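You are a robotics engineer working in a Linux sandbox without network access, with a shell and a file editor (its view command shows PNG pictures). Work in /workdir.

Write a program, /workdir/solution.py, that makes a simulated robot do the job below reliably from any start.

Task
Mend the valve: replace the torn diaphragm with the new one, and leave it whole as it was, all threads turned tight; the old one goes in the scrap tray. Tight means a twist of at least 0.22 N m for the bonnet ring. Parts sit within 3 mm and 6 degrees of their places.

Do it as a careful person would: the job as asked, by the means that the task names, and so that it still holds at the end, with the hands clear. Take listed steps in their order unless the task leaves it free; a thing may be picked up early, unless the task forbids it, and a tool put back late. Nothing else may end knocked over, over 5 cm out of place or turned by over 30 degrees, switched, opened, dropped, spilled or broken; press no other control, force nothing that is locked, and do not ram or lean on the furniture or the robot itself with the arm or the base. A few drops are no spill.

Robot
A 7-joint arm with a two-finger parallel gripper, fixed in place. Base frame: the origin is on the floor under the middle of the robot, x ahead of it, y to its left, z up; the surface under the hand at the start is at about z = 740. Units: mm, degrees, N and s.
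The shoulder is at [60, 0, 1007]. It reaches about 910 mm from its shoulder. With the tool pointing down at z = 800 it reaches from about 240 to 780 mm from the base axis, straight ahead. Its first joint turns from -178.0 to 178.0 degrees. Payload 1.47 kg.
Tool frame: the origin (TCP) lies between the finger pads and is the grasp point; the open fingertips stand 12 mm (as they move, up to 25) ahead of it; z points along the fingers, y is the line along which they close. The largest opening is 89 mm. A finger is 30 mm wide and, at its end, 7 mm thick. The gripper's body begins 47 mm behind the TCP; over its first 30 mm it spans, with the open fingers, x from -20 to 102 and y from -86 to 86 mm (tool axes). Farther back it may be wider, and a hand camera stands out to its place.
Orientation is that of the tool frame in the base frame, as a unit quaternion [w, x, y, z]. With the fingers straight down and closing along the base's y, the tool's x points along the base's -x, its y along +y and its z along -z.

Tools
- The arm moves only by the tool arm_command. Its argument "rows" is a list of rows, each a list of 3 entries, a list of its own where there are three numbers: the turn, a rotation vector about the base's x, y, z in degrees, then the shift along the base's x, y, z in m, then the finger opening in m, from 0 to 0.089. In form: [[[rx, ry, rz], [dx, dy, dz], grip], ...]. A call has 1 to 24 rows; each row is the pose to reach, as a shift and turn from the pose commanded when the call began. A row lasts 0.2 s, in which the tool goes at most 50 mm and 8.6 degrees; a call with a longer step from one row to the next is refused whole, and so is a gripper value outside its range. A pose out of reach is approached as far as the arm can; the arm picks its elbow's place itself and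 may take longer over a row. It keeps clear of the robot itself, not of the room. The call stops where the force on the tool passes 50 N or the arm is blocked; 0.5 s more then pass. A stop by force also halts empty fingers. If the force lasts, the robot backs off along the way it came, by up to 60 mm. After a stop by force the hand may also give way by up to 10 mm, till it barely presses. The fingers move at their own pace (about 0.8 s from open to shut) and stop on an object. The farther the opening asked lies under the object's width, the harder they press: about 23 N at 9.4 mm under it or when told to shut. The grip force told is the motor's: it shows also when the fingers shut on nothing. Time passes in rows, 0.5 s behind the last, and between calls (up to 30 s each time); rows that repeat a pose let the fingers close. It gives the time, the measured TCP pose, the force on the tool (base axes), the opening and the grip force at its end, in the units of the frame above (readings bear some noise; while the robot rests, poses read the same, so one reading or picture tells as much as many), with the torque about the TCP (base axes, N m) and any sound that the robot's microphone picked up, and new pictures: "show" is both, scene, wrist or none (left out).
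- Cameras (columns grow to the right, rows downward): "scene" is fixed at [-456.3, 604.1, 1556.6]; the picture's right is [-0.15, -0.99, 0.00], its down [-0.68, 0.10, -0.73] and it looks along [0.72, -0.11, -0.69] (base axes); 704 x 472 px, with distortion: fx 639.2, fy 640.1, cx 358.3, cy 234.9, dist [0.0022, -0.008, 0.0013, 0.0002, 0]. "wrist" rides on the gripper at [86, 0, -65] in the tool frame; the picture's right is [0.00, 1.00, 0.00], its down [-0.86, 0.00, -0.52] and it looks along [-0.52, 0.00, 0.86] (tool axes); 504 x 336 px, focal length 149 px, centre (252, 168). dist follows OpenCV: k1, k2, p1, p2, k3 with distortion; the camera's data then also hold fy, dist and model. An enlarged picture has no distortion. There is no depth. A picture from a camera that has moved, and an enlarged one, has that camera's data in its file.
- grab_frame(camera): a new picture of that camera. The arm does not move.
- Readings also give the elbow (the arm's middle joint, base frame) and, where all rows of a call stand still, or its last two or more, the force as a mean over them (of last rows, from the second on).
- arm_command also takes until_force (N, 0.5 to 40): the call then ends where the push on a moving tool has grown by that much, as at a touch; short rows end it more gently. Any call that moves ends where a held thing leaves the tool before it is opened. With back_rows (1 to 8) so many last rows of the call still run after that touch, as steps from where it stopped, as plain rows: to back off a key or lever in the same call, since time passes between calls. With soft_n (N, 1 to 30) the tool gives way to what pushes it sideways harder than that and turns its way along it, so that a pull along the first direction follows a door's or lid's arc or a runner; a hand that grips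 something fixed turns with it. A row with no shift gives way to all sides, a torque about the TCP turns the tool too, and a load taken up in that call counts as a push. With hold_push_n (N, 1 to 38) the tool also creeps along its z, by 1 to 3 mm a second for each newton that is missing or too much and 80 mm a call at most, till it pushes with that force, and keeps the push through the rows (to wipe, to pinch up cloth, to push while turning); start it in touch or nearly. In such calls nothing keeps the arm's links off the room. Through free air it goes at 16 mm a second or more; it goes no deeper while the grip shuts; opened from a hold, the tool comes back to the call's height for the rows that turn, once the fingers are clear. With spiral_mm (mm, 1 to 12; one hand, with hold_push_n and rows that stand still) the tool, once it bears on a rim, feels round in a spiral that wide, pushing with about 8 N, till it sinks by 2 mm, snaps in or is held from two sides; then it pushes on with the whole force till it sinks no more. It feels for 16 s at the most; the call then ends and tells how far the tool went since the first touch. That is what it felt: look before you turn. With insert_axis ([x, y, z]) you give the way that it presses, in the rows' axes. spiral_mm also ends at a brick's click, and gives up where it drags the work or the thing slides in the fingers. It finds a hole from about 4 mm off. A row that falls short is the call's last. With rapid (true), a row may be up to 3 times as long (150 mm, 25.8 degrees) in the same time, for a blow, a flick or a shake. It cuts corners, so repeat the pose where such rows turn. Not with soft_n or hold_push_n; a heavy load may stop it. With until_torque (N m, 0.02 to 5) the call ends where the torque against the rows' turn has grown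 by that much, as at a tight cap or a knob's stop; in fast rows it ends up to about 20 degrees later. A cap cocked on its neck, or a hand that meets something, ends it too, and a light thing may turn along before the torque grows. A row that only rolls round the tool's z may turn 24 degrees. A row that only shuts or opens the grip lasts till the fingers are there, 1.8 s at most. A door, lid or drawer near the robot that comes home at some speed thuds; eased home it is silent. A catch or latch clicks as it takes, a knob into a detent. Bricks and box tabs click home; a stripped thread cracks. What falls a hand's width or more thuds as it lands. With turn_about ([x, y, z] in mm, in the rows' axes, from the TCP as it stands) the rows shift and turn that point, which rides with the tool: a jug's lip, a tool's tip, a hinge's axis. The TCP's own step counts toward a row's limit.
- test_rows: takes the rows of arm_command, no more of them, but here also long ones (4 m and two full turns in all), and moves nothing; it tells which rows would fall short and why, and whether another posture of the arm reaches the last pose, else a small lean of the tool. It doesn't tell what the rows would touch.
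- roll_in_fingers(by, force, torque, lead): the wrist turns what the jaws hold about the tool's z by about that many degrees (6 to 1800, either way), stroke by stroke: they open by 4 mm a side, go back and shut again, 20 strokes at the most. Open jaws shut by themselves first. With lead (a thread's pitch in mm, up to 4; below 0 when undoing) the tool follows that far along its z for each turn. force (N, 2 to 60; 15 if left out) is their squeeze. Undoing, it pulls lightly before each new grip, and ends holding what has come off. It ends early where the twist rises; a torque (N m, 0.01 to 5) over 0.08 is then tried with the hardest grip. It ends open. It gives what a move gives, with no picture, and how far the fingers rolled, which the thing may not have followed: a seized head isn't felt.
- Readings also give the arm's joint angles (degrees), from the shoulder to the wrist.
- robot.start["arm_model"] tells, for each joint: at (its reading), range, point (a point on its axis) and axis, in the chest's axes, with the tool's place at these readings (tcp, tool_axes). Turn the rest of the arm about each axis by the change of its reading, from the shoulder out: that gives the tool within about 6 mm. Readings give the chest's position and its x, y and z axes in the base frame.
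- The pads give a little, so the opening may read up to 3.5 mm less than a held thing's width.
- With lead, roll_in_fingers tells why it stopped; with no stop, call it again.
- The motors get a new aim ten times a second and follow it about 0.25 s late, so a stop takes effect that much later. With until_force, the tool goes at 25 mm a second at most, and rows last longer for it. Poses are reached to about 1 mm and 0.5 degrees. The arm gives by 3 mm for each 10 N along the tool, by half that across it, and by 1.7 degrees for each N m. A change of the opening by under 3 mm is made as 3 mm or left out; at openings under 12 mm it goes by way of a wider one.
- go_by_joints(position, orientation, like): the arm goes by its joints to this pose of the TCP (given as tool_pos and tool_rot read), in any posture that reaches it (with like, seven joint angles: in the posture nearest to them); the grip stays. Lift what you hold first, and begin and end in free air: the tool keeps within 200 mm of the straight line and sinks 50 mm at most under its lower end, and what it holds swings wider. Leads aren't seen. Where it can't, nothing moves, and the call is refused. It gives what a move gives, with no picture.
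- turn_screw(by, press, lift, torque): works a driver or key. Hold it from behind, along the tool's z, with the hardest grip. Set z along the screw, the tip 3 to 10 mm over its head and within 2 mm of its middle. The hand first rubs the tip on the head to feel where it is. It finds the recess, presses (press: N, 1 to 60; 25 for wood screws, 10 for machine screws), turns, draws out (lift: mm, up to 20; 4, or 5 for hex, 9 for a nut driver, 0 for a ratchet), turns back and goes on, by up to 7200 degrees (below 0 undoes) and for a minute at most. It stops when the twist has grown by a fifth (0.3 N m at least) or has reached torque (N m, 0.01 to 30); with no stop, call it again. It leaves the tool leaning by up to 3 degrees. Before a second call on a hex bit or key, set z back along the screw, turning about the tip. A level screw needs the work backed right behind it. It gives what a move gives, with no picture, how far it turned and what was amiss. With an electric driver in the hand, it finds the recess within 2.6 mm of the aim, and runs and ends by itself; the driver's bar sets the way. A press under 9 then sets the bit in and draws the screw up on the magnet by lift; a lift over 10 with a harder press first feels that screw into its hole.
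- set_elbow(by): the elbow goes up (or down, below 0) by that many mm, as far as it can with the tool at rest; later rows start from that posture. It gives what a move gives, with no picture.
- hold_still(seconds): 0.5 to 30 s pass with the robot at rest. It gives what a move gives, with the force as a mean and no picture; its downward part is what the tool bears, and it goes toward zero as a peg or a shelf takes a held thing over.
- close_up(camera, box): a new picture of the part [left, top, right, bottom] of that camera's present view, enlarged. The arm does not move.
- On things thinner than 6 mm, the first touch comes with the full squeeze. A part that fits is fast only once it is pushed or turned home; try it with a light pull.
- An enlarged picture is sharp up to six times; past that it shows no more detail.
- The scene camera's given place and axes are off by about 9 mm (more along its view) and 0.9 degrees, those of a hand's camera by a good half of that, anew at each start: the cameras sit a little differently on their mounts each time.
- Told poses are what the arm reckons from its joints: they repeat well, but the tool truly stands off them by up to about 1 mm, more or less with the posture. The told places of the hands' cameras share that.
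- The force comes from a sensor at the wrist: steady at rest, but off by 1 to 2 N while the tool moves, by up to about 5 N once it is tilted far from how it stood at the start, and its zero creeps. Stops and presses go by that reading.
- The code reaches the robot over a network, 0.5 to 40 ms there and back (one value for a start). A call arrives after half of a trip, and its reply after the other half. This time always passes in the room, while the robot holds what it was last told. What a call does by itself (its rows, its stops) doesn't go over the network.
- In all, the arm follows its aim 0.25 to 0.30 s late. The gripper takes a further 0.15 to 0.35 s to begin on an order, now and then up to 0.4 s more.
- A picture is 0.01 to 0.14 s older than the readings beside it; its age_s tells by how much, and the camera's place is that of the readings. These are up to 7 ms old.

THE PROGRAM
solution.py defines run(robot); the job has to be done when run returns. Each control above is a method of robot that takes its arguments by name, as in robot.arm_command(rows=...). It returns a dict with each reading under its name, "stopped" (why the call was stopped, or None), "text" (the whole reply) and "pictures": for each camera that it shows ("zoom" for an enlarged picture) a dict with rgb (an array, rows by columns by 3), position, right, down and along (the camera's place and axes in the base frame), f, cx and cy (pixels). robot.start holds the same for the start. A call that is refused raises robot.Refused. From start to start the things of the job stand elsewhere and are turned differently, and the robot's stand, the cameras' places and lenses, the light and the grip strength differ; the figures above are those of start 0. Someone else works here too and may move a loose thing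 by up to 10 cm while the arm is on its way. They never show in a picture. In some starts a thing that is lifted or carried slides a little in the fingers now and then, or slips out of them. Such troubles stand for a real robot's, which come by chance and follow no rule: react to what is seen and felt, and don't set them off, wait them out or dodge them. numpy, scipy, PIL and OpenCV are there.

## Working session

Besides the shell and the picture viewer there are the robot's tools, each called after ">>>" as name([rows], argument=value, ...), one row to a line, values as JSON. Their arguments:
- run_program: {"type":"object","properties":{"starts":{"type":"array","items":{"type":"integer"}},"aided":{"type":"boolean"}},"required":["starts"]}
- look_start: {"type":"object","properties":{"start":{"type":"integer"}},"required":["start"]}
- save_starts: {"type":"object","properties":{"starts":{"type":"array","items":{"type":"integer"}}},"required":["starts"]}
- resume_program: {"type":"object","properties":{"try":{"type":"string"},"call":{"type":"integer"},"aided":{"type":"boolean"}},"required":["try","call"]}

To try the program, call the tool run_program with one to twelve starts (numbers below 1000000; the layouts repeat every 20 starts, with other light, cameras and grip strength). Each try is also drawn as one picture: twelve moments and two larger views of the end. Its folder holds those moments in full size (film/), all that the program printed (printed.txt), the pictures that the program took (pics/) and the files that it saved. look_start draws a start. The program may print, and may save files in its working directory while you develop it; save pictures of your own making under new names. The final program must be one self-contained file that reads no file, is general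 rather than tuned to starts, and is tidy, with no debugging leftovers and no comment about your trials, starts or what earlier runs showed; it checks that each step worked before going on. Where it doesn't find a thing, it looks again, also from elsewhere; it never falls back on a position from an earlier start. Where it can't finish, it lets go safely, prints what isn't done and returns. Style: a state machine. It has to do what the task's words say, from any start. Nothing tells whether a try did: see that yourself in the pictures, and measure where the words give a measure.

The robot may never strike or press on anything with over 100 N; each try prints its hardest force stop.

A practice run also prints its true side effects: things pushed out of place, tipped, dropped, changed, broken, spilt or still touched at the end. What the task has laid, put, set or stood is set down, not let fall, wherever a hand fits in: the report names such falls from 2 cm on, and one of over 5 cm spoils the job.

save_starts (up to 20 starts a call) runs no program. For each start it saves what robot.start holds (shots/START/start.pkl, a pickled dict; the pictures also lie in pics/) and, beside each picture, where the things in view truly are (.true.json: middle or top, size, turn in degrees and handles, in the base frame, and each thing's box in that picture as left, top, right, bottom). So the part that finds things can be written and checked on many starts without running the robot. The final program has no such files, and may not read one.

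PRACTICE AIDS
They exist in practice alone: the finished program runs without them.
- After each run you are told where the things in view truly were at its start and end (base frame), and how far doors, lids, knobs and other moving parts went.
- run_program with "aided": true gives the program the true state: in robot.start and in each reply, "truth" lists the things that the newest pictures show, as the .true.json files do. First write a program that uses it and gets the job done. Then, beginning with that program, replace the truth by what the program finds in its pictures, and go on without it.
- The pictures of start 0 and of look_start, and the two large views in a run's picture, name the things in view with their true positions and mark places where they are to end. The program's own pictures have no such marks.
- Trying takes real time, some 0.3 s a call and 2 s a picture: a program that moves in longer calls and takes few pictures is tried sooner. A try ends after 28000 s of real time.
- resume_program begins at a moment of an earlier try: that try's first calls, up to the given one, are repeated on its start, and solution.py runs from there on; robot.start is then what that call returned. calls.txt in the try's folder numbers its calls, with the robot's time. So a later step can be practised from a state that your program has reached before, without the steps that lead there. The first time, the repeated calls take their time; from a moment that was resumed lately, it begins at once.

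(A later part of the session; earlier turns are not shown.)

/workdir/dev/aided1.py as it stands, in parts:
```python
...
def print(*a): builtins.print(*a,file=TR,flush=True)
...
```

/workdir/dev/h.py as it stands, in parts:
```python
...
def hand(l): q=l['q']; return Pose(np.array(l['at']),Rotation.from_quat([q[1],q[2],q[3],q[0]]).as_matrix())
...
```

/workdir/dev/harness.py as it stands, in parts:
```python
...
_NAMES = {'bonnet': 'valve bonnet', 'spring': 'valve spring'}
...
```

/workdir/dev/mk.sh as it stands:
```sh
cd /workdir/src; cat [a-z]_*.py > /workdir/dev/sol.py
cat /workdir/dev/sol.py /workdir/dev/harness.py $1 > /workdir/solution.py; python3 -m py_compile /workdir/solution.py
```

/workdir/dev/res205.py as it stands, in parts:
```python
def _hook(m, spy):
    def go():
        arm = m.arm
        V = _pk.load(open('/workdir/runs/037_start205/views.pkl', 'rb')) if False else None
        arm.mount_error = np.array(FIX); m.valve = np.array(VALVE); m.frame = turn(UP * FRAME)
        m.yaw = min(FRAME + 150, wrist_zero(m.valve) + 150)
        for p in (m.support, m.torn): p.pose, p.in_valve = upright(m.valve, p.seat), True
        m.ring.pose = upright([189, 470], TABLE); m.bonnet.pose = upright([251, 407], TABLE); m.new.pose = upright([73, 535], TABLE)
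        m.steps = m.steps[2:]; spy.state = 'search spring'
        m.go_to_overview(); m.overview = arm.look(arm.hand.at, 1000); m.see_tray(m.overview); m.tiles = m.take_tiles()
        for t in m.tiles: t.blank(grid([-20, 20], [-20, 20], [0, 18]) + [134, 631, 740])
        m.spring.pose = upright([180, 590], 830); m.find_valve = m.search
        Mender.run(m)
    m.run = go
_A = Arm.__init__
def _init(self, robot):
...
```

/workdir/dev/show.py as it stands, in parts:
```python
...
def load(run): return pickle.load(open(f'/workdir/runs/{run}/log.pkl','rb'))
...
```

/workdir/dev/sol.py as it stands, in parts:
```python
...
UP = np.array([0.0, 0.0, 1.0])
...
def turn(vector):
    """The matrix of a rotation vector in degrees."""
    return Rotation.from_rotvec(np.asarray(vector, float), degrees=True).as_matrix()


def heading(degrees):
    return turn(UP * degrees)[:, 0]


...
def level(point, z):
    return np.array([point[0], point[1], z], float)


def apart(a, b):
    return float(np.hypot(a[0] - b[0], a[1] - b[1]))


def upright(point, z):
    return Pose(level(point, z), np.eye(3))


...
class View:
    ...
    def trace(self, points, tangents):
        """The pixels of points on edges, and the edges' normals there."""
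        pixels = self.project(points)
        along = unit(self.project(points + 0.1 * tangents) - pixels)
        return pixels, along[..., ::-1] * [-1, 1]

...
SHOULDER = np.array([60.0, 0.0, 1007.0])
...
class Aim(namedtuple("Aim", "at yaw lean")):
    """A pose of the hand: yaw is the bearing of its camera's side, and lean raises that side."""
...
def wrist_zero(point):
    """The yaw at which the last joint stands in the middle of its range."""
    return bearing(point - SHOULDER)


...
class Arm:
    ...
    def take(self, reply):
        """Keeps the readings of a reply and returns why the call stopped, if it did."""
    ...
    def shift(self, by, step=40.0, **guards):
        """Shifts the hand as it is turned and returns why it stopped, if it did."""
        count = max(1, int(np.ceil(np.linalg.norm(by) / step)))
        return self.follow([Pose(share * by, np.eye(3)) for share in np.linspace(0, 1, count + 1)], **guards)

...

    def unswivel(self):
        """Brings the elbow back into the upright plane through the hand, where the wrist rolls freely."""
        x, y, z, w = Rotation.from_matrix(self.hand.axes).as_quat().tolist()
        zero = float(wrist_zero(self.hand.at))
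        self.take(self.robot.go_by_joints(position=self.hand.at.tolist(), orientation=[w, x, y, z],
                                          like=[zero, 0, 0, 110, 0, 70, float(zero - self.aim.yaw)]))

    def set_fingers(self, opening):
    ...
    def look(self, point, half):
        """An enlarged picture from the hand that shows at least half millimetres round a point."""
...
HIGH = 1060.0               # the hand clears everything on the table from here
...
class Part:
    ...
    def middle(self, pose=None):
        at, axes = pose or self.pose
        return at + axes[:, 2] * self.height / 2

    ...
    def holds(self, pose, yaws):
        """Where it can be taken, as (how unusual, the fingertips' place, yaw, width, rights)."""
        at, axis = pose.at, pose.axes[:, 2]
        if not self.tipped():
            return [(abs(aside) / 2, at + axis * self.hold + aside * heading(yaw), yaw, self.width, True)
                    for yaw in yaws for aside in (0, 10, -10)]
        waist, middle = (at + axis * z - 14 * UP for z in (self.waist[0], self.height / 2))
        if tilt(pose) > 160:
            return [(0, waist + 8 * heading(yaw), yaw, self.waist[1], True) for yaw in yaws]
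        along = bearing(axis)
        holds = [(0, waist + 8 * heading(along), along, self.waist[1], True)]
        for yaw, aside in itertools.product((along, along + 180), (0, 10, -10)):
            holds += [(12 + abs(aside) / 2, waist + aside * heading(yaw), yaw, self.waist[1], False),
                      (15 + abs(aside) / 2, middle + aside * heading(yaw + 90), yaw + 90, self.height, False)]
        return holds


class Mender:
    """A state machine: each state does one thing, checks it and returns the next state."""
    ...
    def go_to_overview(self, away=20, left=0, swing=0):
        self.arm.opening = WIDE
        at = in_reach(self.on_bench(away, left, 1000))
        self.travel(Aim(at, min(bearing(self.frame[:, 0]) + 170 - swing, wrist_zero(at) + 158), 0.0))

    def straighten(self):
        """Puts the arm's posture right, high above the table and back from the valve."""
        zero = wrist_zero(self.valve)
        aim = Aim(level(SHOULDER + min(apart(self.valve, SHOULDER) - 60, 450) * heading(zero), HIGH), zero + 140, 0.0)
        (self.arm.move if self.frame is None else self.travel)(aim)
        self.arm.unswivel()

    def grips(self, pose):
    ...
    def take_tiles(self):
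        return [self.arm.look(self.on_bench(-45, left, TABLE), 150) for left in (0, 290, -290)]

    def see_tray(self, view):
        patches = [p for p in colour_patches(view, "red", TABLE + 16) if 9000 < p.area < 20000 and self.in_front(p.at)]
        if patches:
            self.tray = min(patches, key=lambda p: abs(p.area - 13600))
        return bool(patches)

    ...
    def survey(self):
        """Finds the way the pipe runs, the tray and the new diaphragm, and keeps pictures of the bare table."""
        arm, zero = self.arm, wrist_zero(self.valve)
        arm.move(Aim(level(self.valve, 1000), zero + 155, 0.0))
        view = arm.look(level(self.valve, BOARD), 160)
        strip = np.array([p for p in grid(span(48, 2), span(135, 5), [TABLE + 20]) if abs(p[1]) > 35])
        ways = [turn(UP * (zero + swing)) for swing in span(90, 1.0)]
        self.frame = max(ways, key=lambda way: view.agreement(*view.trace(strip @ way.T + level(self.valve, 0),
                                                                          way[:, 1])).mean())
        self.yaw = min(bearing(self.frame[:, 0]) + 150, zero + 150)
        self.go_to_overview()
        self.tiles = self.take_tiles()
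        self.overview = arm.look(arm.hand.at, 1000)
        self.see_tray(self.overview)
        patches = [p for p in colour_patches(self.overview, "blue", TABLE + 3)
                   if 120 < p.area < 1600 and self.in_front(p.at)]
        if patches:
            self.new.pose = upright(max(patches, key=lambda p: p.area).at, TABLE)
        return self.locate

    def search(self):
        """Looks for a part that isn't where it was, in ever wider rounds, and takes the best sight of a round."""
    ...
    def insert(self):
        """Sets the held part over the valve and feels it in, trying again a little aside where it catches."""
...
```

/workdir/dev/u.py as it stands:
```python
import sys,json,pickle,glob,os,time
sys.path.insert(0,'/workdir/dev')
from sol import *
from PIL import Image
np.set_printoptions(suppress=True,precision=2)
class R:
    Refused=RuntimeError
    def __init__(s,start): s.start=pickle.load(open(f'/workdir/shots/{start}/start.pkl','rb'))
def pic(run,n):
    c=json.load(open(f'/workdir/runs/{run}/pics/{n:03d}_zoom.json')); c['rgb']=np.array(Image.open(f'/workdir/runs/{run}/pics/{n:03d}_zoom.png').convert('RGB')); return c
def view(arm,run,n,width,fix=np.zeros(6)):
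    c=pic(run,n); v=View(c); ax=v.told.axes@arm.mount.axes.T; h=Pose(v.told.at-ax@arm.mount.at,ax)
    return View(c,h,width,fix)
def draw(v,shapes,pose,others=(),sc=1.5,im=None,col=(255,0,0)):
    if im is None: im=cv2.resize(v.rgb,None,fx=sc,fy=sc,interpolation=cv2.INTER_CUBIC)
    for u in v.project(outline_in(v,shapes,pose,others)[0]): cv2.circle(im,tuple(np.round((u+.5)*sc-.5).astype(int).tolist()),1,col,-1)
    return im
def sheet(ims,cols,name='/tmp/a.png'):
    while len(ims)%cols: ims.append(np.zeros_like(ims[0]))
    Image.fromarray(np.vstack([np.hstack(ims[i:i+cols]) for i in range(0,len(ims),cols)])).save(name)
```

```bash
cd /workdir; grep -n -m1 "fell short" -B26 -A8 runs/040_start151/trace.txt | cut -c1-175 | sed 's/ F\[[^]]*\] T\[[^]]*\]//'; echo ======; sed -n '/SABOTAGE (.torn/,/STATE next_step/p' runs/040_start149/trace.txt | sed 's/ F\[[^]]*\] T\[[^]]*\]//' | grep -v look | cut -c1-150 | tail -28
```

```text
227-  164 t327 arm_ 2x[-0.9, 0.8, 0.0]  at[115.7, 479.4, 833.5] g60.8/0 J[12, 2, -32, -77]   
228-  165 t330 arm_ 7x[0.5, -0.2, -57.7] {'until_force': 4} at[116.6, 479.1, 775.2] g60.5/0 J[20, -2, -36, -72]   
229-  166 t331 arm_ 2x[-0.4, 0.1, 0.6]  at[116.3, 479.1, 776.6] g60.8/0 J[20, -2, -36, -72]   
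230-  167 t332 arm_ 1x[0.0, 0.0, -3.8] {'until_force': 4} at[116.4, 479.5, 773.3] g60.8/0 J[20, -2, -36, -72]   
231-  168 t334 arm_ 3x[0.0, 0.0, 0.0]  at[116.4, 479.4, 773.2] g42.9/22 J[20, -2, -36, -72]   
232-STATE lift bonnet -> table tries 5 call 168
233-  169 t335 arm_ 3x[0.0, 0.0, 30.0] {'until_force': 38} at[116.7, 479.0, 802.6] g42.9/22 J[16, -1, -33, -75]   
234-STATE park bonnet -> table tries 5 call 169
235-  170 t337 arm_ 4x[0.0, 0.0, 66.4]  at[115.8, 478.6, 869.3] g42.9/22 J[8, 2, -28, -81]   
236-  171 t338 arm_ 4x[0.9, 0.4, -0.3]  at[117.5, 479.5, 868.8] g42.9/22 J[10, 4, -1, -107]   
237-  172 t342 arm_ 16x[-35.6, 19.4, 0.2]  at[82.0, 499.0, 869.3] g42.9/22 J[12, -5, 2, -1]   
238-  173 t345 arm_ 12x[-0.1, -0.1, -49.7]  at[82.1, 498.3, 819.5] g42.9/22 J[45, 14, 0, -10]   
239-  174 look
240-   see_grasp False grasp [-23.87  -0.01  17.59] pitch 78.8 foot [ 82.4 506.8 791.1] q 0.69 TRUE [83.0, 510.0, 811.0] tilt 9 yaw 180.0 cpu 0.4
241-  175 t348 arm_ 10x[-0.2, 1.0, -41.3] {'until_force': 3} at[81.7, 499.9, 778.0] g42.9/22 J[54, 12, -2, -11]   
242-  176 t352 arm_ 24x[0.0, 0.0, -24.0] {'until_force': 2} at[81.4, 500.3, 771.5] g42.9/22 J[91, 58, -10, -75]  stopped in row 10: t
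243-  177 t353 arm_ 3x[0.0, 0.0, 0.0]  at[81.4, 500.3, 771.6] g60.8/0 J[91, 58, -10, -75]   
244-  178 t354 arm_ 3x[0.0, 0.0, 53.4]  at[81.2, 499.8, 824.8] g60.8/0 J[85, 66, 0, -75]   
245-  179 t356 hold  {'seconds': 0.5} at[81.0, 499.8, 824.6] g60.8/0 J[85, 66, 0, -75]   
246-STATE check_resting bonnet -> table tries 5 call 179
247-  180 look
248-   see_resting q 0.73 at [ 83.3 511.3 740. ] tilt 0.0 TRUE [84.0, 511.0, 760.0] tilt 0 yaw 179.0 cpu 0.8
249-STATE next_step bonnet -> table tries 5 call 180
250-STATE locate spring -> table tries 0 call 180
251-  181 t359 arm_ 12x[0.0, 0.0, 44.4]  at[81.7, 499.8, 869.7] g60.8/0 J[68, 81, 114, -140]   
252-  182 t361 arm_ 19x[150.2, -88.4, 190.3]  at[125.5, 473.7, 925.2] g60.8/0 J[69, 93, 111, -176]   
253:PRINT locate: the arm fell short of its aim
254-STATE recover spring -> table tries 1 call 182
255-  183 t363 hold  {'seconds': 1.0} at[125.5, 473.7, 925.1] g60.8/0 J[68, 93, 111, -175]   
256-  184 t364 arm_ 3x[0.0, 0.0, 0.0]  at[125.5, 473.7, 925.1] g60.8/0 J[68, 93, 111, -175]   
257-  185 t364 arm_ 1x[0.0, 0.0, 0.0]  at[125.5, 473.7, 925.1] g60.8/0 J[68, 93, 111, -175]   
258-STATE locate spring -> table tries 1 call 185
259-  186 t365 arm_ 14x[106.4, -62.3, 134.9]  at[125.7, 472.7, 925.4] g60.8/0 J[68, 93, 111, -175]   
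260-PRINT locate: the arm fell short of its aim
261-STATE recover spring -> table tries 2 call 186
======
   see_resting q 0.76 at [480.7 341.  744. ] tilt 0.0 TRUE [481.0, 341.0, 753.0] tilt 0 yaw -39.0 cpu 0.6
STATE locate torn diaphragm -> tray tries 2 call 170
   see_resting q 0.75 at [480.7 341.  744. ] tilt 0.0 TRUE [481.0, 341.0, 753.0] tilt 0 yaw -39.0 cpu 2.9
  172 t326 arm_ 3x[0.1, -0.5, -48.6]  at[480.5, 340.4, 815.3] g28.8/0 J[25, -12, 7, -161]   
   see_resting q 0.74 at [480.5 341.1 744. ] tilt 0.0 TRUE [481.0, 341.0, 753.0] tilt 0 yaw -39.0 cpu 0.6
STATE grip torn diaphragm -> tray tries 2 call 173
  174 t328 arm_ 2x[-0.0, 0.7, 0.0]  at[481.1, 341.8, 815.6] g28.8/0 J[25, -13, 8, -155]   
  175 t330 arm_ 5x[-0.6, -0.7, -34.0] {'until_force': 4} at[480.0, 340.7, 780.9] g28.8/0 J[29, -14, 10, -156]   
  176 t330 arm_ 2x[0.5, 0.4, 0.7]  at[481.5, 341.1, 782.1] g28.8/0 J[29, -14, 10, -156]   
  177 t331 arm_ 1x[-1.0, 0.0, 0.0]  at[479.9, 340.4, 781.7] g28.8/0 J[29, -13, 10, -157]   
  178 t332 arm_ 1x[0.3, 0.4, -0.0]  at[480.3, 341.5, 782.0] g28.8/0 J[29, -13, 10, -157]   
  179 t333 arm_ 1x[0.0, 0.0, -3.4] {'until_force': 4} at[480.3, 341.5, 778.7] g28.8/0 J[30, -13, 10, -157]   
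  180 t334 arm_ 3x[0.0, 0.0, 0.0]  at[480.3, 341.5, 778.7] g10.8/28 J[30, -13, 10, -157]   
STATE lift torn diaphragm -> tray tries 2 call 180
  181 t336 arm_ 3x[0.0, 0.0, 30.0] {'until_force': 30} at[480.2, 341.2, 809.0] g10.8/28 J[26, -13, 9, -156]   
STATE discard torn diaphragm -> tray tries 2 call 181
  182 t338 arm_ 4x[0.0, 0.0, 67.7]  at[479.8, 341.5, 876.3] g10.8/28 J[19, -14, 6, -154]   
  183 t339 arm_ 3x[20.5, -23.6, 0.4]  at[501.0, 318.0, 876.5] g10.8/28 J[20, -16, 7, -163]   
  185 t340 arm_ 3x[-0.0, -0.6, -49.8]  at[500.6, 317.0, 826.1] g10.8/27 J[24, -15, 8, -164]   
   see_grasp True grasp [-0.69  0.11 35.11] pitch 0.4 foot [501.2 317.3 791. ] q 0.64 TRUE [501.0, 317.0, 801.0] tilt 0 yaw -35.0 cpu 0.2
  187 t343 arm_ 10x[0.1, 0.2, -41.0] {'until_force': 3} at[500.7, 317.0, 785.8] g10.8/28 J[29, -13, 9, -164]   
  188 t345 arm_ 24x[0.0, 0.0, -24.0] {'until_force': 2} at[501.1, 317.1, 778.8] g10.8/28 J[30, -13, 9, -164]  stopped in row 10: the force on the tool
  189 t347 arm_ 3x[0.0, 0.0, 0.0]  at[501.1, 317.1, 778.8] g28.4/0 J[30, -13, 9, -164]   
  190 t348 arm_ 2x[0.0, 0.0, 30.0]  at[500.8, 317.0, 809.1] g28.4/0 J[26, -13, 8, -163]   
  191 t349 hold  {'seconds': 0.5} at[500.7, 317.2, 808.5] g28.4/0 J[26, -13, 8, -163]   
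STATE check_resting torn diaphragm -> tray tries 2 call 191
   see_resting q 0.72 at [501.5 317.1 744. ] tilt 0.0 TRUE [502.0, 318.0, 753.0] tilt 0 yaw -35.0 cpu 0.5
STATE next_step torn diaphragm -> tray tries 2 call 193
```

```bash
cd /workdir; sed -n '/SABOTAGE/,$p' runs/040_start142/trace.txt | grep -E "see_|stopped in" | grep -v PRINT | sed 's/ T\[[^]]*\]//; s/stopped in row.*//' | cut -c1-170 | head -16; python3 - <<'E'
import sys; sys.path.insert(0,'/workdir/dev')
from u import *
P=sorted(glob.glob('/workdir/runs/040_start142/pics/*_zoom.png'))
ims=[np.array(Image.open(P[i]).convert('RGB')) for i in (-25,-21,-2)]
sheet(ims,3)
E
```

```text
   see_resting q 0.24 at [523.2 289.7 770.1] tilt 93.6 TRUE [456.0, 102.0, 757.0] tilt 90 yaw -135.0 cpu 2.4
   see_resting q 0.11 at [449.9 301.5 740. ] tilt 0.0 TRUE [456.0, 102.0, 757.0] tilt 90 yaw -135.0 cpu 1.1
   see_resting q 0.10 at [438.7 252.2 740. ] tilt 0.0 TRUE [456.0, 102.0, 757.0] tilt 90 yaw -135.0 cpu 1.1
   see_resting q 0.05 at [419.3 318.2 740. ] tilt 0.0 TRUE [456.0, 102.0, 757.0] tilt 90 yaw -135.0 cpu 1.0
   see_resting q 0.25 at [454.9 302.2 758.1] tilt 90.1 TRUE [456.0, 102.0, 757.0] tilt 90 yaw -135.0 cpu 2.2
   see_resting q 0.82 at [450.8 107.9 757.8] tilt 89.1 TRUE [456.0, 102.0, 757.0] tilt 90 yaw -135.0 cpu 2.2
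   see_resting q 0.80 at [461.5  97.3 758. ] tilt 90.5 TRUE [456.0, 102.0, 757.0] tilt 90 yaw -135.0 cpu 1.0
   see_resting q 0.78 at [462.2  96.6 757.7] tilt 89.6 TRUE [456.0, 102.0, 757.0] tilt 90 yaw -135.0 cpu 3.2
   see_resting q 0.71 at [462.2  96.5 757.6] tilt 89.9 TRUE [456.0, 102.0, 757.0] tilt 90 yaw -135.0 cpu 1.2
  137 t278 arm_ 6x[0.2, 0.1, -49.3] {'until_force': 4} at[471.9, 87.9, 775.4] F[-0.6, -0.3, 0.1] g54.0/0 J[19, -10, 24, 32]  
   see_resting q 0.80 at [461.6  97.4 757.8] tilt 89.3 TRUE [456.0, 103.0, 757.0] tilt 90 yaw -136.0 cpu 2.8
   see_resting q 0.78 at [461.9  97.2 757.6] tilt 89.8 TRUE [456.0, 103.0, 757.0] tilt 90 yaw -136.0 cpu 1.2
  145 t291 arm_ 6x[0.6, -0.2, -43.4] {'until_force': 4} at[467.3, 93.0, 783.0] F[-0.8, -0.3, 0.9] g43.2/1 J[11, -8, 10, 49]  
   see_resting q 0.82 at [450.7 108.8 757.9] tilt 91.0 TRUE [456.0, 103.0, 757.0] tilt 90 yaw -136.0 cpu 2.7
   see_resting q 0.83 at [450.6 108.9 757.7] tilt 89.7 TRUE [456.0, 103.0, 757.0] tilt 90 yaw -136.0 cpu 1.1
  156 t312 arm_ 6x[0.2, 0.3, -44.1] {'until_force': 4} at[466.1, 94.0, 783.5] F[-0.6, 0.1, 0.6] g42.8/0 J[10, -7, 2, -123]  
```

View /tmp/a.png

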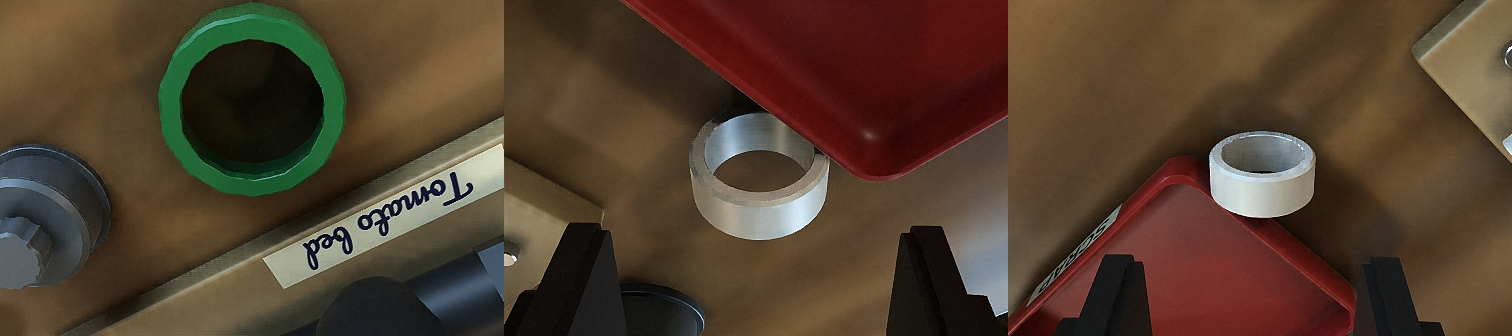

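```bash
cd /workdir; python3 - <<'E'
import re,glob,numpy as np
for f in sorted(glob.glob('runs/0[34]*/trace.txt')):
    T=open(f).read().splitlines()
    for i,l in enumerate(T):
        m=re.search(r'see_grasp .* pitch (-?[\d.]+)',l)
        if m and abs(float(m[1]))>40:
            seq=[x for x in T[i+1:i+5] if ' arm_ ' in x]
            at=eval(re.search(r'at(\[.*?\])',seq[0])[1]); J=[re.search(r'J(\[.*?\])',x)[1] for x in seq]
            if 'stopped' in seq[0]: J=J[:1]+['STOP',at[2],re.search(r'F(\[.*?\])',seq[0])[1],l[l.index('foot'):][:75]]
            print(f[5:17],'pitch',m[1],'dist %.0f'%np.hypot(at[0]-60,at[1]),J[0],J[-1] if 'STOP' not in J else J[1:])
E
```

```text
031_start100 pitch 119.0 dist 595 [55, 6, 0, -5] [50, 6, 0, -5]
031_start116 pitch 106.0 dist 542 [54, -22, 1, 19] [46, -23, -1, 18]
031_start116 pitch 159.6 dist 550 [51, -13, 0, 11] [40, -14, -1, 10]
031_start116 pitch 70.1 dist 539 [57, -19, 2, 18] [50, -20, 1, 16]
031_start117 pitch 70.6 dist 559 [54, -4, 0, 3] [46, -3, 0, 2]
032_start119 pitch 160.4 dist 479 [18, -7, 4, -156] [15, -6, 3, -156]
032_start119 pitch 109.0 dist 527 [32, -7, -112, 164] [26, -7, -111, 160]
032_start124 pitch 70.3 dist 493 [55, 13, -1, -12] [47, 14, 0, -11]
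032_start128 pitch 160.5 dist 405 [28, 51, -116, 164] [9, 60, -108, 159]
032_start129 pitch 70.4 dist 592 [57, 20, -1, -18] [50, 21, 1, -17]
033_start126 pitch 160.1 dist 423 [26, 43, -116, 164] [11, 48, -109, 158]
033_start126 pitch 70.2 dist 420 [26, 29, -114, 168] [17, 31, -111, 164]
033_start126 pitch 115.5 dist 684 [81, -55, 22, 55] [76, -56, 20, 53]
033_start127 pitch 102.2 dist 668 [58, 12, 0, -10] [51, 12, 2, -11]
033_start130 pitch 104.6 dist 532 [52, -8, 0, 7] [43, -8, 0, 6]
033_start130 pitch 69.9 dist 624 [66, -36, 35, 29] [59, -37, 33, 26]
033_start131 pitch 109.3 dist 642 [58, -11, -1, 10] [52, -11, -1, 9]
033_start133 pitch 160.3 dist 473 [20, 22, -146, 168] [8, 24, -142, 165]
033_start133 pitch 70.2 dist 470 [22, 6, -144, 173] [15, 6, -143, 170]
033_start133 pitch 69.9 dist 386 [24, 26, -110, 172] [12, 28, -106, 166]
034_start125 pitch 55.4 dist 644 [48, 14, 6, -14] ['STOP', 772.9, '[-0.1, 0.0, 2.5]', 'foot [ 69.8 650.8 791.3] q 0.40 TRUE [70.0, 658.0, 796.0] tilt 54 yaw -174.']
034_start128 pitch 160.3 dist 404 [-25, 136, -104, 176] [-6, 142, -105, 163]
034_start128 pitch 70.5 dist 401 [31, 47, -116, 166] [21, 52, -112, 163]
034_start135 pitch 70.1 dist 608 [56, 13, 0, -11] [50, 14, 1, -11]
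034_start140 pitch 109.6 dist 700 [62, -1, 0, 1] [57, -1, 0, 1]
034_start140 pitch 160.3 dist 440 [23, 29, -114, 164] [10, 32, -109, 158]
034_start140 pitch 70.1 dist 438 [28, 32, -117, 166] [20, 35, -114, 162]
039_start205 pitch 69.7 dist 598 [56, 14, -1, -12] [49, 15, 0, -12]
040_start141 pitch 49.6 dist 486 [19, -1, -105, 150] ['STOP', 778.4, '[0.0, 0.4, 0.7]', 'foot [ 92.  501.5 795.9] q 0.54 TRUE [89.0, 498.0, 800.0] tilt 179 yaw -154']
040_start141 pitch 49.6 dist 632 [43, -16, -11, 17] ['STOP', 778.9, '[0.3, 0.4, 0.4]', 'foot [  2.1 645.1 788.4] q 0.64 TRUE [3.0, 643.0, 794.0] tilt 159 yaw -108.']
040_start141 pitch 49.9 dist 532 [35, -13, -5, 9] [28, -13, -5, 8]
040_start143 pitch 68.9 dist 590 [54, -10, 1, 8] [47, -10, 0, 7]
040_start146 pitch 70.5 dist 493 [30, -19, -109, 168] [23, -19, -108, 162]
040_start149 pitch 69.3 dist 592 [56, 19, 0, -17] [49, 20, 2, -16]
040_start150 pitch 74.7 dist 525 [54, 6, 0, -5] [46, 6, 0, -5]
040_start151 pitch 160.4 dist 500 [52, -10, 1, 9] [41, -11, 0, 7]
040_start151 pitch 78.8 dist 500 [54, 12, -2, -11] [85, 66, 0, -75]
```

```bash
cd /workdir; python3 - <<'E'
p='src/d_job.py'; s=open(p).read()
def rep(a,b):
    global s
    assert s.count(a)==1,(s.count(a),a); s=s.replace(a,b)
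rep('''        zero = wrist_zero(self.valve)
        aim = Aim(level(SHOULDER + min(apart(self.valve, SHOULDER) - 60, 450) * heading(zero), HIGH), zero + 140, 0.0)
        (self.arm.move if self.frame is None else self.travel)(aim)
        self.arm.unswivel()
''','''        arm, zero = self.arm, wrist_zero(self.valve)
        aim = Aim(level(SHOULDER + min(apart(self.valve, SHOULDER) - 60, 450) * heading(zero), HIGH), zero + 140, 0.0)
        try:
            (arm.move if self.frame is None else self.travel)(aim)
        except Trouble:     # a wrist at its limit turns no further, but the hand can still rise
            arm.shift(UP * (HIGH - arm.hand.at[2]), step=20)
        arm.unswivel(aim)
''')
rep('''        waist, middle = (at + axis * z - 14 * UP for z in (self.waist[0], self.height / 2))
''','''        waist, middle = at + axis * self.waist[0] - 14 * UP, self.middle(pose)
''')
rep('''            holds += [(12 + abs(aside) / 2, waist + aside * heading(yaw), yaw, self.waist[1], False),
                      (15 + abs(aside) / 2, middle + aside * heading(yaw + 90), yaw + 90, self.height, False)]
''','''            holds.append((12 + abs(aside) / 2, waist + aside * heading(yaw), yaw, self.waist[1], False))
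            for unusual, z in ((15, -14), (20, self.radius - 18)):
                by_its_ends = middle + z * UP + aside * heading(yaw + 90)
                holds.append((unusual + abs(aside) / 2, by_its_ends, yaw + 90, self.height, False))
''')
open(p,'w').write(s)
p='src/c_arm.py'; s=open(p).read()
rep('''    def unswivel(self):
        """Brings the elbow back into the upright plane through the hand, where the wrist rolls freely."""
        x, y, z, w = Rotation.from_matrix(self.hand.axes).as_quat().tolist()
        zero = float(wrist_zero(self.hand.at))
        self.take(self.robot.go_by_joints(position=self.hand.at.tolist(), orientation=[w, x, y, z],
                                          like=[zero, 0, 0, 110, 0, 70, float(zero - self.aim.yaw)]))
''','''    def unswivel(self, aim):
        """Takes a pose with the elbow in the upright plane through the hand, where the wrist rolls freely."""
        x, y, z, w = Rotation.from_matrix(aim.axes).as_quat().tolist()
        zero = float(wrist_zero(aim.at))
        self.take(self.robot.go_by_joints(position=aim.at.tolist(), orientation=[w, x, y, z],
                                          like=[zero, 0, 0, 110, 0, 70, float(zero - aim.yaw)]))
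''')
open(p,'w').write(s)
E
cat > dev/mkres.py <<'E'
# usage: mkres.py RUN CALL STEP STATE  -> dev/res.py (hook that rebuilds the program's state for a resumed try)
import sys,pickle
run,call,step,state=sys.argv[1],int(sys.argv[2]),int(sys.argv[3]),sys.argv[4]
V=[v for v in pickle.load(open(f'/workdir/runs/{run}/views.pkl','rb')) if v['n']<=call]; T={}
for v in V: T.update(v['truth'])
fr=open(f'/workdir/runs/{run}/trace.txt').read().split()[-1]
s=open('/workdir/dev/res205.py').read()
open('/workdir/dev/res.py','w').write(f'''def _hook(m, spy):
    def go():
        arm = m.arm; T = { {k:(t['centre'],t['foot_top_z'][0]) for k,t in T.items() if 'foot_top_z' in t} }
        arm.mount_error = np.array({V[-1]['fix'].tolist()}); m.valve = np.array({V[-1]['valve'].tolist()}); m.frame = turn(UP * {fr})
        m.yaw = min({fr} + 150, wrist_zero(m.valve) + 150)
        for p in m.parts:
            c, z = T.get(_NAMES.get(p.name, p.name), (m.valve, 0))
            p.in_valve = apart(c, m.valve) < 8; p.pose = upright(c, p.seat if p.in_valve else z)
        m.steps = m.steps[{step}:]
        if {len(sys.argv)>5}: m.go_to_overview(); m.overview = arm.look(arm.hand.at, 1000); m.see_tray(m.overview); m.tiles = m.take_tiles()
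        else: m.overview = arm.look(arm.hand.at, 1000)
        m.steps = m.steps[:1]; m.find_valve = m.{state}
        Mender.run(m)
    m.run = go
'''+s[s.index('_A = Arm'):s.index('FIX=')])
E
python3 dev/mkres.py 040_start151 180 2 locate; sh dev/mk.sh /workdir/dev/res.py; awk 'length>120' dev/sol.py
```

```text
(no output)
```

>>> resume_program(try="040_start151", call=179, aided=true)

```text
start 151: the program ran to its end; ended at 399 s after 28 calls; force stops 0; side effects: none; picture: runs/041_start151/film.png
truly, at the start (base frame, mm): new diaphragm middle [137.0, 374.0, 749.0], turned 57.0 degrees; valve bonnet middle [255.0, 467.0, 832.0], turned -45.0 degrees; bonnet ring middle [255.0, 467.0, 811.0], turned -45.0 degrees; scrap tray top [431.0, 247.0, 744.0], turned -45.0 degrees
truly, at the end (base frame, mm): new diaphragm middle [137.0, 374.0, 749.0], turned 57.0 degrees; support ring middle [255.0, 467.0, 814.0], turned -45.0 degrees; valve spring middle [292.0, 294.0, 753.0], turned -45.0 degrees; valve bonnet middle [84.0, 511.0, 760.0], turned 179.0 degrees; bonnet ring middle [229.0, 357.0, 751.0], turned -178.0 degrees; torn diaphragm middle [255.0, 467.0, 813.0], turned -45.0 degrees; scrap tray top [431.0, 247.0, 744.0], turned -45.0 degrees; valve leaflet middle [266.0, 792.0, 873.0], turned -45.0 degrees; pickling jar leaflet middle [567.0, 467.0, 873.0], turned 135.0 degrees; scrap tray middle [431.0, 247.0, 750.0], turned -45.0 degrees
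The valve is mended.
```

```bash
cd /workdir; grep -E " go_b| arm_ " runs/041_start151/trace.txt | head -6 | sed 's/ F\[[^]]*\] T\[[^]]*\]//; s/{.*}//' | cut -c1-140; grep -m1 -n "STATE locate support ring -> table tries [1-9]" runs/040_start142/trace.txt; python3 dev/mkres.py 040_start142 131 3 locate ov; sh dev/mk.sh /workdir/dev/res.py
```

```text
  1 t356 arm_ 1x[0, 0, 0]  at[81.0, 499.7, 824.7] g60.8/0 J[85, 66, 0, -75]   
  3 t359 arm_ 12x[0.0, 0.0, 44.3]  at[81.0, 499.9, 868.8] g88.8/0 J[68, 81, 114, -140]   
  4 t361 arm_ 19x[150.9, -88.5, 191.2]  at[125.0, 472.9, 925.9] g88.8/0 J[69, 93, 111, -175]   
  5 t362 arm_ 7x[0.0, 0.0, 134.1]  at[124.8, 471.4, 934.7] g88.8/0 J[68, 94, 112, -175]   
  6 t368 go_b   at[231.9, 411.6, 1060.4] g88.8/0 J[-7, 1, 0, -140]   
  7 t370 arm_ 8x[23.1, 55.4, -182.4]  at[254.7, 467.1, 877.3] g36.5/0 J[13, 3, -1, -126]   
183:STATE locate support ring -> table tries 2 call 129
```

>>> resume_program(try="040_start142", call=130, aided=true)

```text
start 142: the program ran to its end; ended at 447 s after 103 calls; force stops 0; side effects: none; picture: runs/042_start142/film.png
truly, at the start (base frame, mm): new diaphragm middle [367.0, 418.0, 749.0], turned -71.0 degrees; valve bonnet middle [510.0, 300.0, 832.0], turned -90.0 degrees; bonnet ring middle [510.0, 300.0, 811.0], turned -90.0 degrees; scrap tray top [480.0, 20.0, 744.0], turned -90.0 degrees; scrap tray middle [480.0, 20.0, 750.0], turned -90.0 degrees; pickling jar leaflet middle [731.0, 80.0, 873.0], turned 90.0 degrees
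truly, at the end (base frame, mm): new diaphragm middle [367.0, 418.0, 749.0], turned -71.0 degrees; support ring middle [387.0, 571.0, 747.0], turned 106.0 degrees; valve spring middle [461.0, 495.0, 753.0], turned -90.0 degrees; valve bonnet middle [414.0, 213.0, 760.0], turned -92.0 degrees; bonnet ring middle [416.0, 301.0, 751.0], turned 126.0 degrees; torn diaphragm middle [510.0, 300.0, 813.0], turned -90.0 degrees; scrap tray top [481.0, 20.0, 744.0], turned -90.0 degrees; valve leaflet middle [733.0, 524.0, 873.0], turned -90.0 degrees; pickling jar leaflet middle [731.0, 80.0, 873.0], turned 90.0 degrees; scrap tray middle [481.0, 20.0, 750.0], turned -90.0 degrees
grip: stopped in row 6: the force on the tool changed by as much as was asked; the commanded pose now lies on the row's line, as far along as the tool got
grip: stopped in row 6: the force on the tool changed by as much as was asked; the commanded pose now lies on the row's line, as far along as the tool got
grip: stopped in row 5: the force on the tool changed by as much as was asked; the commanded pose now lies on the row's line, as far along as the tool got
grip: stopped in row 6: the force on the tool changed by as much as was asked; the commanded pose now lies on the row's line, as far along as the tool got
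The valve is mended.
```

```bash
cd /workdir; sh dev/mk.sh; cp dev/sol.py solution.py; rm -rf dev/src_043; cp -r src dev/src_043; grep -c "HARNESS\|_hook\|open(" solution.py; awk 'length>120' solution.py; md5sum solution.py
```

```text
0
ccb9dbfb8d2f65d23a9a59ed6c3e8ce9  solution.py
```

>>> run_program(starts=[312,313,314,315,316,317,318,319,320,321,322,323])

```text
start 312: the program ran to its end; ended at 580 s after 336 calls; force stops 0; side effects: none; picture: runs/043_start312/film.png
truly, at the start (base frame, mm): new diaphragm middle [9.0, 556.0, 749.0], turned 116.0 degrees; valve bonnet middle [184.0, 537.0, 832.0], turned -45.0 degrees; bonnet ring middle [184.0, 537.0, 811.0], turned -45.0 degrees; scrap tray top [361.0, 318.0, 744.0], turned -45.0 degrees; scrap tray middle [361.0, 318.0, 750.0], turned -45.0 degrees; pickling jar leaflet middle [496.0, 538.0, 873.0], turned 135.0 degrees
truly, at the end (base frame, mm): valve bonnet middle [184.0, 538.0, 832.0], turned -45.0 degrees; bonnet ring middle [184.0, 537.0, 810.0], turned -10.0 degrees; torn diaphragm middle [361.0, 319.0, 753.0], turned -45.0 degrees; scrap tray top [361.0, 318.0, 744.0], turned -45.0 degrees; valve leaflet middle [169.0, 832.0, 873.0], turned -46.0 degrees; pickling jar leaflet middle [496.0, 538.0, 873.0], turned 135.0 degrees; scrap tray middle [361.0, 318.0, 750.0], turned -45.0 degrees
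The bonnet ring bears a twist of 0.37 N m.
The valve is mended.

start 313: the program ran to its end; ended at 551 s after 312 calls; force stops 0; side effects: none; picture: runs/043_start313/film.png
truly, at the start (base frame, mm): new diaphragm middle [327.0, 209.0, 749.0], turned -58.0 degrees; valve bonnet middle [460.0, 200.0, 832.0], turned -90.0 degrees; bonnet ring middle [460.0, 200.0, 811.0], turned -90.0 degrees; scrap tray top [430.0, -80.0, 744.0], turned -90.0 degrees; scrap tray middle [430.0, -80.0, 750.0], turned -90.0 degrees; pickling jar leaflet middle [681.0, -20.0, 873.0], turned 90.0 degrees
truly, at the end (base frame, mm): valve bonnet middle [460.0, 200.0, 832.0], turned -89.0 degrees; bonnet ring middle [460.0, 200.0, 810.0], turned -51.0 degrees; torn diaphragm middle [430.0, -79.0, 753.0], turned -96.0 degrees; scrap tray top [430.0, -80.0, 744.0], turned -90.0 degrees; valve leaflet middle [657.0, 417.0, 873.0], turned -90.0 degrees; pickling jar leaflet middle [681.0, -20.0, 873.0], turned 90.0 degrees; scrap tray middle [430.0, -80.0, 750.0], turned -90.0 degrees
The bonnet ring bears a twist of 0.34 N m.
The valve is mended.

start 314: the program ran to its end; ended at 526 s after 296 calls; force stops 0; side effects: none; picture: runs/043_start314/film.png
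truly, at the start (base frame, mm): new diaphragm middle [473.0, 503.0, 749.0], turned -53.0 degrees; valve bonnet middle [560.0, 350.0, 832.0], turned -90.0 degrees; bonnet ring middle [560.0, 350.0, 811.0], turned -90.0 degrees; scrap tray top [530.0, 70.0, 744.0], turned -90.0 degrees; scrap tray middle [530.0, 70.0, 750.0], turned -90.0 degrees
truly, at the end (base frame, mm): valve bonnet middle [560.0, 350.0, 832.0], turned -90.0 degrees; bonnet ring middle [560.0, 350.0, 810.0], turned -43.0 degrees; torn diaphragm middle [531.0, 70.0, 753.0], turned -91.0 degrees; scrap tray top [530.0, 70.0, 744.0], turned -90.0 degrees; valve leaflet middle [773.0, 572.0, 873.0], turned -89.0 degrees; pickling jar leaflet middle [781.0, 130.0, 873.0], turned 90.0 degrees; scrap tray middle [530.0, 70.0, 750.0], turned -90.0 degrees
The bonnet ring bears a twist of 0.34 N m.
The valve is mended.

start 315: the program ran to its end; ended at 525 s after 280 calls; force stops 0; side effects: none; picture: runs/043_start315/film.png
truly, at the start (base frame, mm): new diaphragm middle [-11.0, 706.0, 749.0], turned -102.0 degrees; valve bonnet middle [149.0, 573.0, 832.0], turned -45.0 degrees; bonnet ring middle [149.0, 573.0, 811.0], turned -45.0 degrees; scrap tray top [325.0, 353.0, 744.0], turned -45.0 degrees
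truly, at the end (base frame, mm): valve bonnet middle [149.0, 573.0, 832.0], turned -45.0 degrees; bonnet ring middle [149.0, 573.0, 810.0], turned 15.0 degrees; torn diaphragm middle [325.0, 355.0, 753.0], turned -46.0 degrees; scrap tray top [326.0, 354.0, 744.0], turned -45.0 degrees; valve leaflet middle [148.0, 883.0, 873.0], turned -45.0 degrees; pickling jar leaflet middle [461.0, 574.0, 873.0], turned 135.0 degrees; scrap tray middle [326.0, 354.0, 750.0], turned -45.0 degrees
The bonnet ring bears a twist of 0.34 N m.
The valve is mended.

start 316: the program ran to its end; ended at 532 s after 294 calls; force stops 0; side effects: none; picture: runs/043_start316/film.png
truly, at the start (base frame, mm): new diaphragm middle [178.0, 472.0, 749.0], turned -26.0 degrees; valve bonnet middle [290.0, 502.0, 832.0], turned -45.0 degrees; bonnet ring middle [290.0, 502.0, 811.0], turned -45.0 degrees; scrap tray top [467.0, 283.0, 744.0], turned -45.0 degrees; scrap tray middle [467.0, 283.0, 750.0], turned -45.0 degrees; pickling jar leaflet middle [602.0, 503.0, 873.0], turned 135.0 degrees
truly, at the end (base frame, mm): valve bonnet middle [290.0, 502.0, 832.0], turned -45.0 degrees; bonnet ring middle [290.0, 502.0, 810.0], turned -2.0 degrees; torn diaphragm middle [467.0, 284.0, 753.0], turned -48.0 degrees; scrap tray top [467.0, 283.0, 744.0], turned -45.0 degrees; valve leaflet middle [279.0, 798.0, 873.0], turned -44.0 degrees; pickling jar leaflet middle [602.0, 503.0, 873.0], turned 135.0 degrees; scrap tray middle [467.0, 283.0, 750.0], turned -45.0 degrees
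The bonnet ring bears a twist of 0.38 N m.
The valve is mended.

start 317: the program ran to its end; ended at 544 s after 290 calls; force stops 0; side effects: none; picture: runs/043_start317/film.png
truly, at the start (base frame, mm): new diaphragm middle [25.0, 651.0, 749.0], turned -43.0 degrees; valve bonnet middle [255.0, 537.0, 832.0], turned -45.0 degrees; bonnet ring middle [255.0, 537.0, 811.0], turned -45.0 degrees; scrap tray top [431.0, 318.0, 744.0], turned -45.0 degrees; scrap tray middle [431.0, 318.0, 750.0], turned -45.0 degrees; pickling jar leaflet middle [567.0, 538.0, 873.0], turned 135.0 degrees
truly, at the end (base frame, mm): valve bonnet middle [255.0, 537.0, 832.0], turned -45.0 degrees; bonnet ring middle [255.0, 537.0, 810.0], turned 22.0 degrees; torn diaphragm middle [432.0, 318.0, 753.0], turned -46.0 degrees; scrap tray top [431.0, 318.0, 744.0], turned -45.0 degrees; valve leaflet middle [254.0, 848.0, 873.0], turned -45.0 degrees; pickling jar leaflet middle [567.0, 538.0, 873.0], turned 135.0 degrees; scrap tray middle [431.0, 318.0, 750.0], turned -45.0 degrees
The bonnet ring bears a twist of 0.39 N m.
The valve is mended.

start 318: the program ran to its end; ended at 594 s after 334 calls; force stops 0; side effects: none; picture: runs/043_start318/film.png
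truly, at the start (base frame, mm): new diaphragm middle [536.0, 247.0, 749.0], turned 132.0 degrees; valve bonnet middle [460.0, 250.0, 832.0], turned -90.0 degrees; bonnet ring middle [460.0, 250.0, 811.0], turned -90.0 degrees; scrap tray top [430.0, -30.0, 744.0], turned -90.0 degrees; scrap tray middle [430.0, -30.0, 750.0], turned -90.0 degrees; pickling jar leaflet middle [681.0, 30.0, 873.0], turned 90.0 degrees
truly, at the end (base frame, mm): valve bonnet middle [459.0, 250.0, 832.0], turned -90.0 degrees; bonnet ring middle [460.0, 250.0, 810.0], turned -56.0 degrees; torn diaphragm middle [430.0, -28.0, 753.0], turned -91.0 degrees; scrap tray top [430.0, -30.0, 744.0], turned -90.0 degrees; valve leaflet middle [679.0, 470.0, 873.0], turned -90.0 degrees; pickling jar leaflet middle [681.0, 30.0, 873.0], turned 90.0 degrees; scrap tray middle [430.0, -30.0, 750.0], turned -90.0 degrees
The bonnet ring bears a twist of 0.36 N m.
The valve is mended.

start 319: the program ran to its end; ended at 552 s after 307 calls; force stops 0; side effects: none; picture: runs/043_start319/film.png
truly, at the start (base frame, mm): new diaphragm middle [64.0, 536.0, 749.0], turned -82.0 degrees; valve bonnet middle [255.0, 537.0, 832.0], turned -45.0 degrees; bonnet ring middle [255.0, 537.0, 811.0], turned -45.0 degrees; scrap tray top [431.0, 318.0, 744.0], turned -45.0 degrees
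truly, at the end (base frame, mm): valve bonnet middle [255.0, 537.0, 832.0], turned -45.0 degrees; bonnet ring middle [255.0, 537.0, 810.0], turned 23.0 degrees; torn diaphragm middle [431.0, 319.0, 753.0], turned -46.0 degrees; scrap tray top [431.0, 318.0, 744.0], turned -45.0 degrees; valve leaflet middle [254.0, 848.0, 873.0], turned -45.0 degrees; pickling jar leaflet middle [567.0, 538.0, 873.0], turned 135.0 degrees; scrap tray middle [431.0, 318.0, 750.0], turned -45.0 degrees
The bonnet ring bears a twist of 0.44 N m.
The valve is mended.

start 320: the program ran to its end; ended at 559 s after 328 calls; force stops 0; side effects: none; picture: runs/043_start320/film.png
truly, at the start (base frame, mm): new diaphragm middle [140.0, 676.0, 749.0], turned -110.0 degrees; valve bonnet middle [219.0, 502.0, 832.0], turned -45.0 degrees; bonnet ring middle [219.0, 502.0, 811.0], turned -45.0 degrees; scrap tray top [396.0, 283.0, 744.0], turned -45.0 degrees; scrap tray middle [396.0, 283.0, 750.0], turned -45.0 degrees; pickling jar leaflet middle [531.0, 503.0, 873.0], turned 135.0 degrees
truly, at the end (base frame, mm): valve bonnet middle [219.0, 502.0, 832.0], turned -45.0 degrees; bonnet ring middle [219.0, 502.0, 810.0], turned -7.0 degrees; torn diaphragm middle [396.0, 284.0, 753.0], turned -45.0 degrees; scrap tray top [396.0, 283.0, 744.0], turned -45.0 degrees; valve leaflet middle [218.0, 812.0, 873.0], turned -45.0 degrees; pickling jar leaflet middle [531.0, 503.0, 873.0], turned 135.0 degrees; scrap tray middle [396.0, 283.0, 750.0], turned -45.0 degrees
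insert: stopped in row 4: the held thing left the tool; the commanded pose is now the measured one
The bonnet ring bears a twist of 0.42 N m.
The valve is mended.

start 321: the program ran to its end; ended at 586 s after 344 calls; force stops 0; side effects: none; picture: runs/043_start321/film.png
truly, at the start (base frame, mm): new diaphragm middle [42.0, 570.0, 749.0], turned 137.0 degrees; valve bonnet middle [219.0, 502.0, 832.0], turned -45.0 degrees; bonnet ring middle [219.0, 502.0, 811.0], turned -45.0 degrees; scrap tray top [396.0, 283.0, 744.0], turned -45.0 degrees; valve leaflet middle [203.0, 792.0, 873.0], turned -46.0 degrees
truly, at the end (base frame, mm): valve bonnet middle [219.0, 501.0, 832.0], turned -45.0 degrees; bonnet ring middle [219.0, 502.0, 810.0], turned -8.0 degrees; torn diaphragm middle [397.0, 283.0, 753.0], turned -45.0 degrees; scrap tray top [396.0, 283.0, 744.0], turned -45.0 degrees; valve leaflet middle [203.0, 792.0, 873.0], turned -46.0 degrees; pickling jar leaflet middle [531.0, 503.0, 873.0], turned 135.0 degrees; scrap tray middle [396.0, 283.0, 750.0], turned -45.0 degrees
The bonnet ring bears a twist of 0.41 N m.
The valve is mended.

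start 322: the program ran to its end; ended at 563 s after 325 calls; force stops 0; side effects: none; picture: runs/043_start322/film.png
truly, at the start (base frame, mm): new diaphragm middle [367.0, 418.0, 749.0], turned -71.0 degrees; valve bonnet middle [510.0, 300.0, 832.0], turned -90.0 degrees; bonnet ring middle [510.0, 300.0, 811.0], turned -90.0 degrees; scrap tray top [480.0, 20.0, 744.0], turned -90.0 degrees
truly, at the end (base frame, mm): valve bonnet middle [510.0, 300.0, 832.0], turned -90.0 degrees; bonnet ring middle [510.0, 300.0, 810.0], turned -58.0 degrees; torn diaphragm middle [480.0, 20.0, 753.0], turned -90.0 degrees; scrap tray top [480.0, 20.0, 744.0], turned -90.0 degrees; valve leaflet middle [733.0, 524.0, 873.0], turned -90.0 degrees; pickling jar leaflet middle [731.0, 80.0, 873.0], turned 90.0 degrees; scrap tray middle [480.0, 20.0, 750.0], turned -90.0 degrees
The bonnet ring bears a twist of 0.33 N m.
The valve is mended.

start 323: the program ran to its end; ended at 587 s after 326 calls; force stops 0; side effects: none; picture: runs/043_start323/film.png
truly, at the start (base frame, mm): new diaphragm middle [55.0, 596.0, 749.0], turned -5.0 degrees; valve bonnet middle [219.0, 502.0, 832.0], turned -45.0 degrees; bonnet ring middle [219.0, 502.0, 811.0], turned -45.0 degrees; scrap tray top [133.0, 438.0, 744.0], turned -35.0 degrees; pickling jar leaflet middle [531.0, 503.0, 873.0], turned 135.0 degrees; scrap tray middle [133.0, 438.0, 750.0], turned -35.0 degrees
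truly, at the end (base frame, mm): valve bonnet middle [220.0, 502.0, 832.0], turned -46.0 degrees; bonnet ring middle [219.0, 502.0, 810.0], turned -8.0 degrees; torn diaphragm middle [131.0, 438.0, 753.0], turned -44.0 degrees; scrap tray top [133.0, 438.0, 744.0], turned -35.0 degrees; scrap tray middle [133.0, 438.0, 750.0], turned -35.0 degrees; valve leaflet middle [218.0, 812.0, 873.0], turned -45.0 degrees; pickling jar leaflet middle [531.0, 503.0, 873.0], turned 135.0 degrees
park: stopped in row 11: the held thing left the tool; the commanded pose is now the measured one
The bonnet ring bears a twist of 0.33 N m.
The valve is mended.
```

```bash
cd /workdir && md5sum solution.py dev/sol.py && wc -l solution.py && ls runs | tail -15 && python -c "import ast;ast.parse(open('solution.py').read());print('ok')" && grep -nE "open\(|pickle|truth|imwrite|np\.load|np\.save" solution.py | head
```

```text
ccb9dbfb8d2f65d23a9a59ed6c3e8ce9  solution.py
ccb9dbfb8d2f65d23a9a59ed6c3e8ce9  dev/sol.py
1351 solution.py
040_start152
041_start151
042_start142
043_start312
043_start313
043_start314
043_start315
043_start316
043_start317
043_start318
043_start319
043_start320
043_start321
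043_start322
043_start323
ok
```

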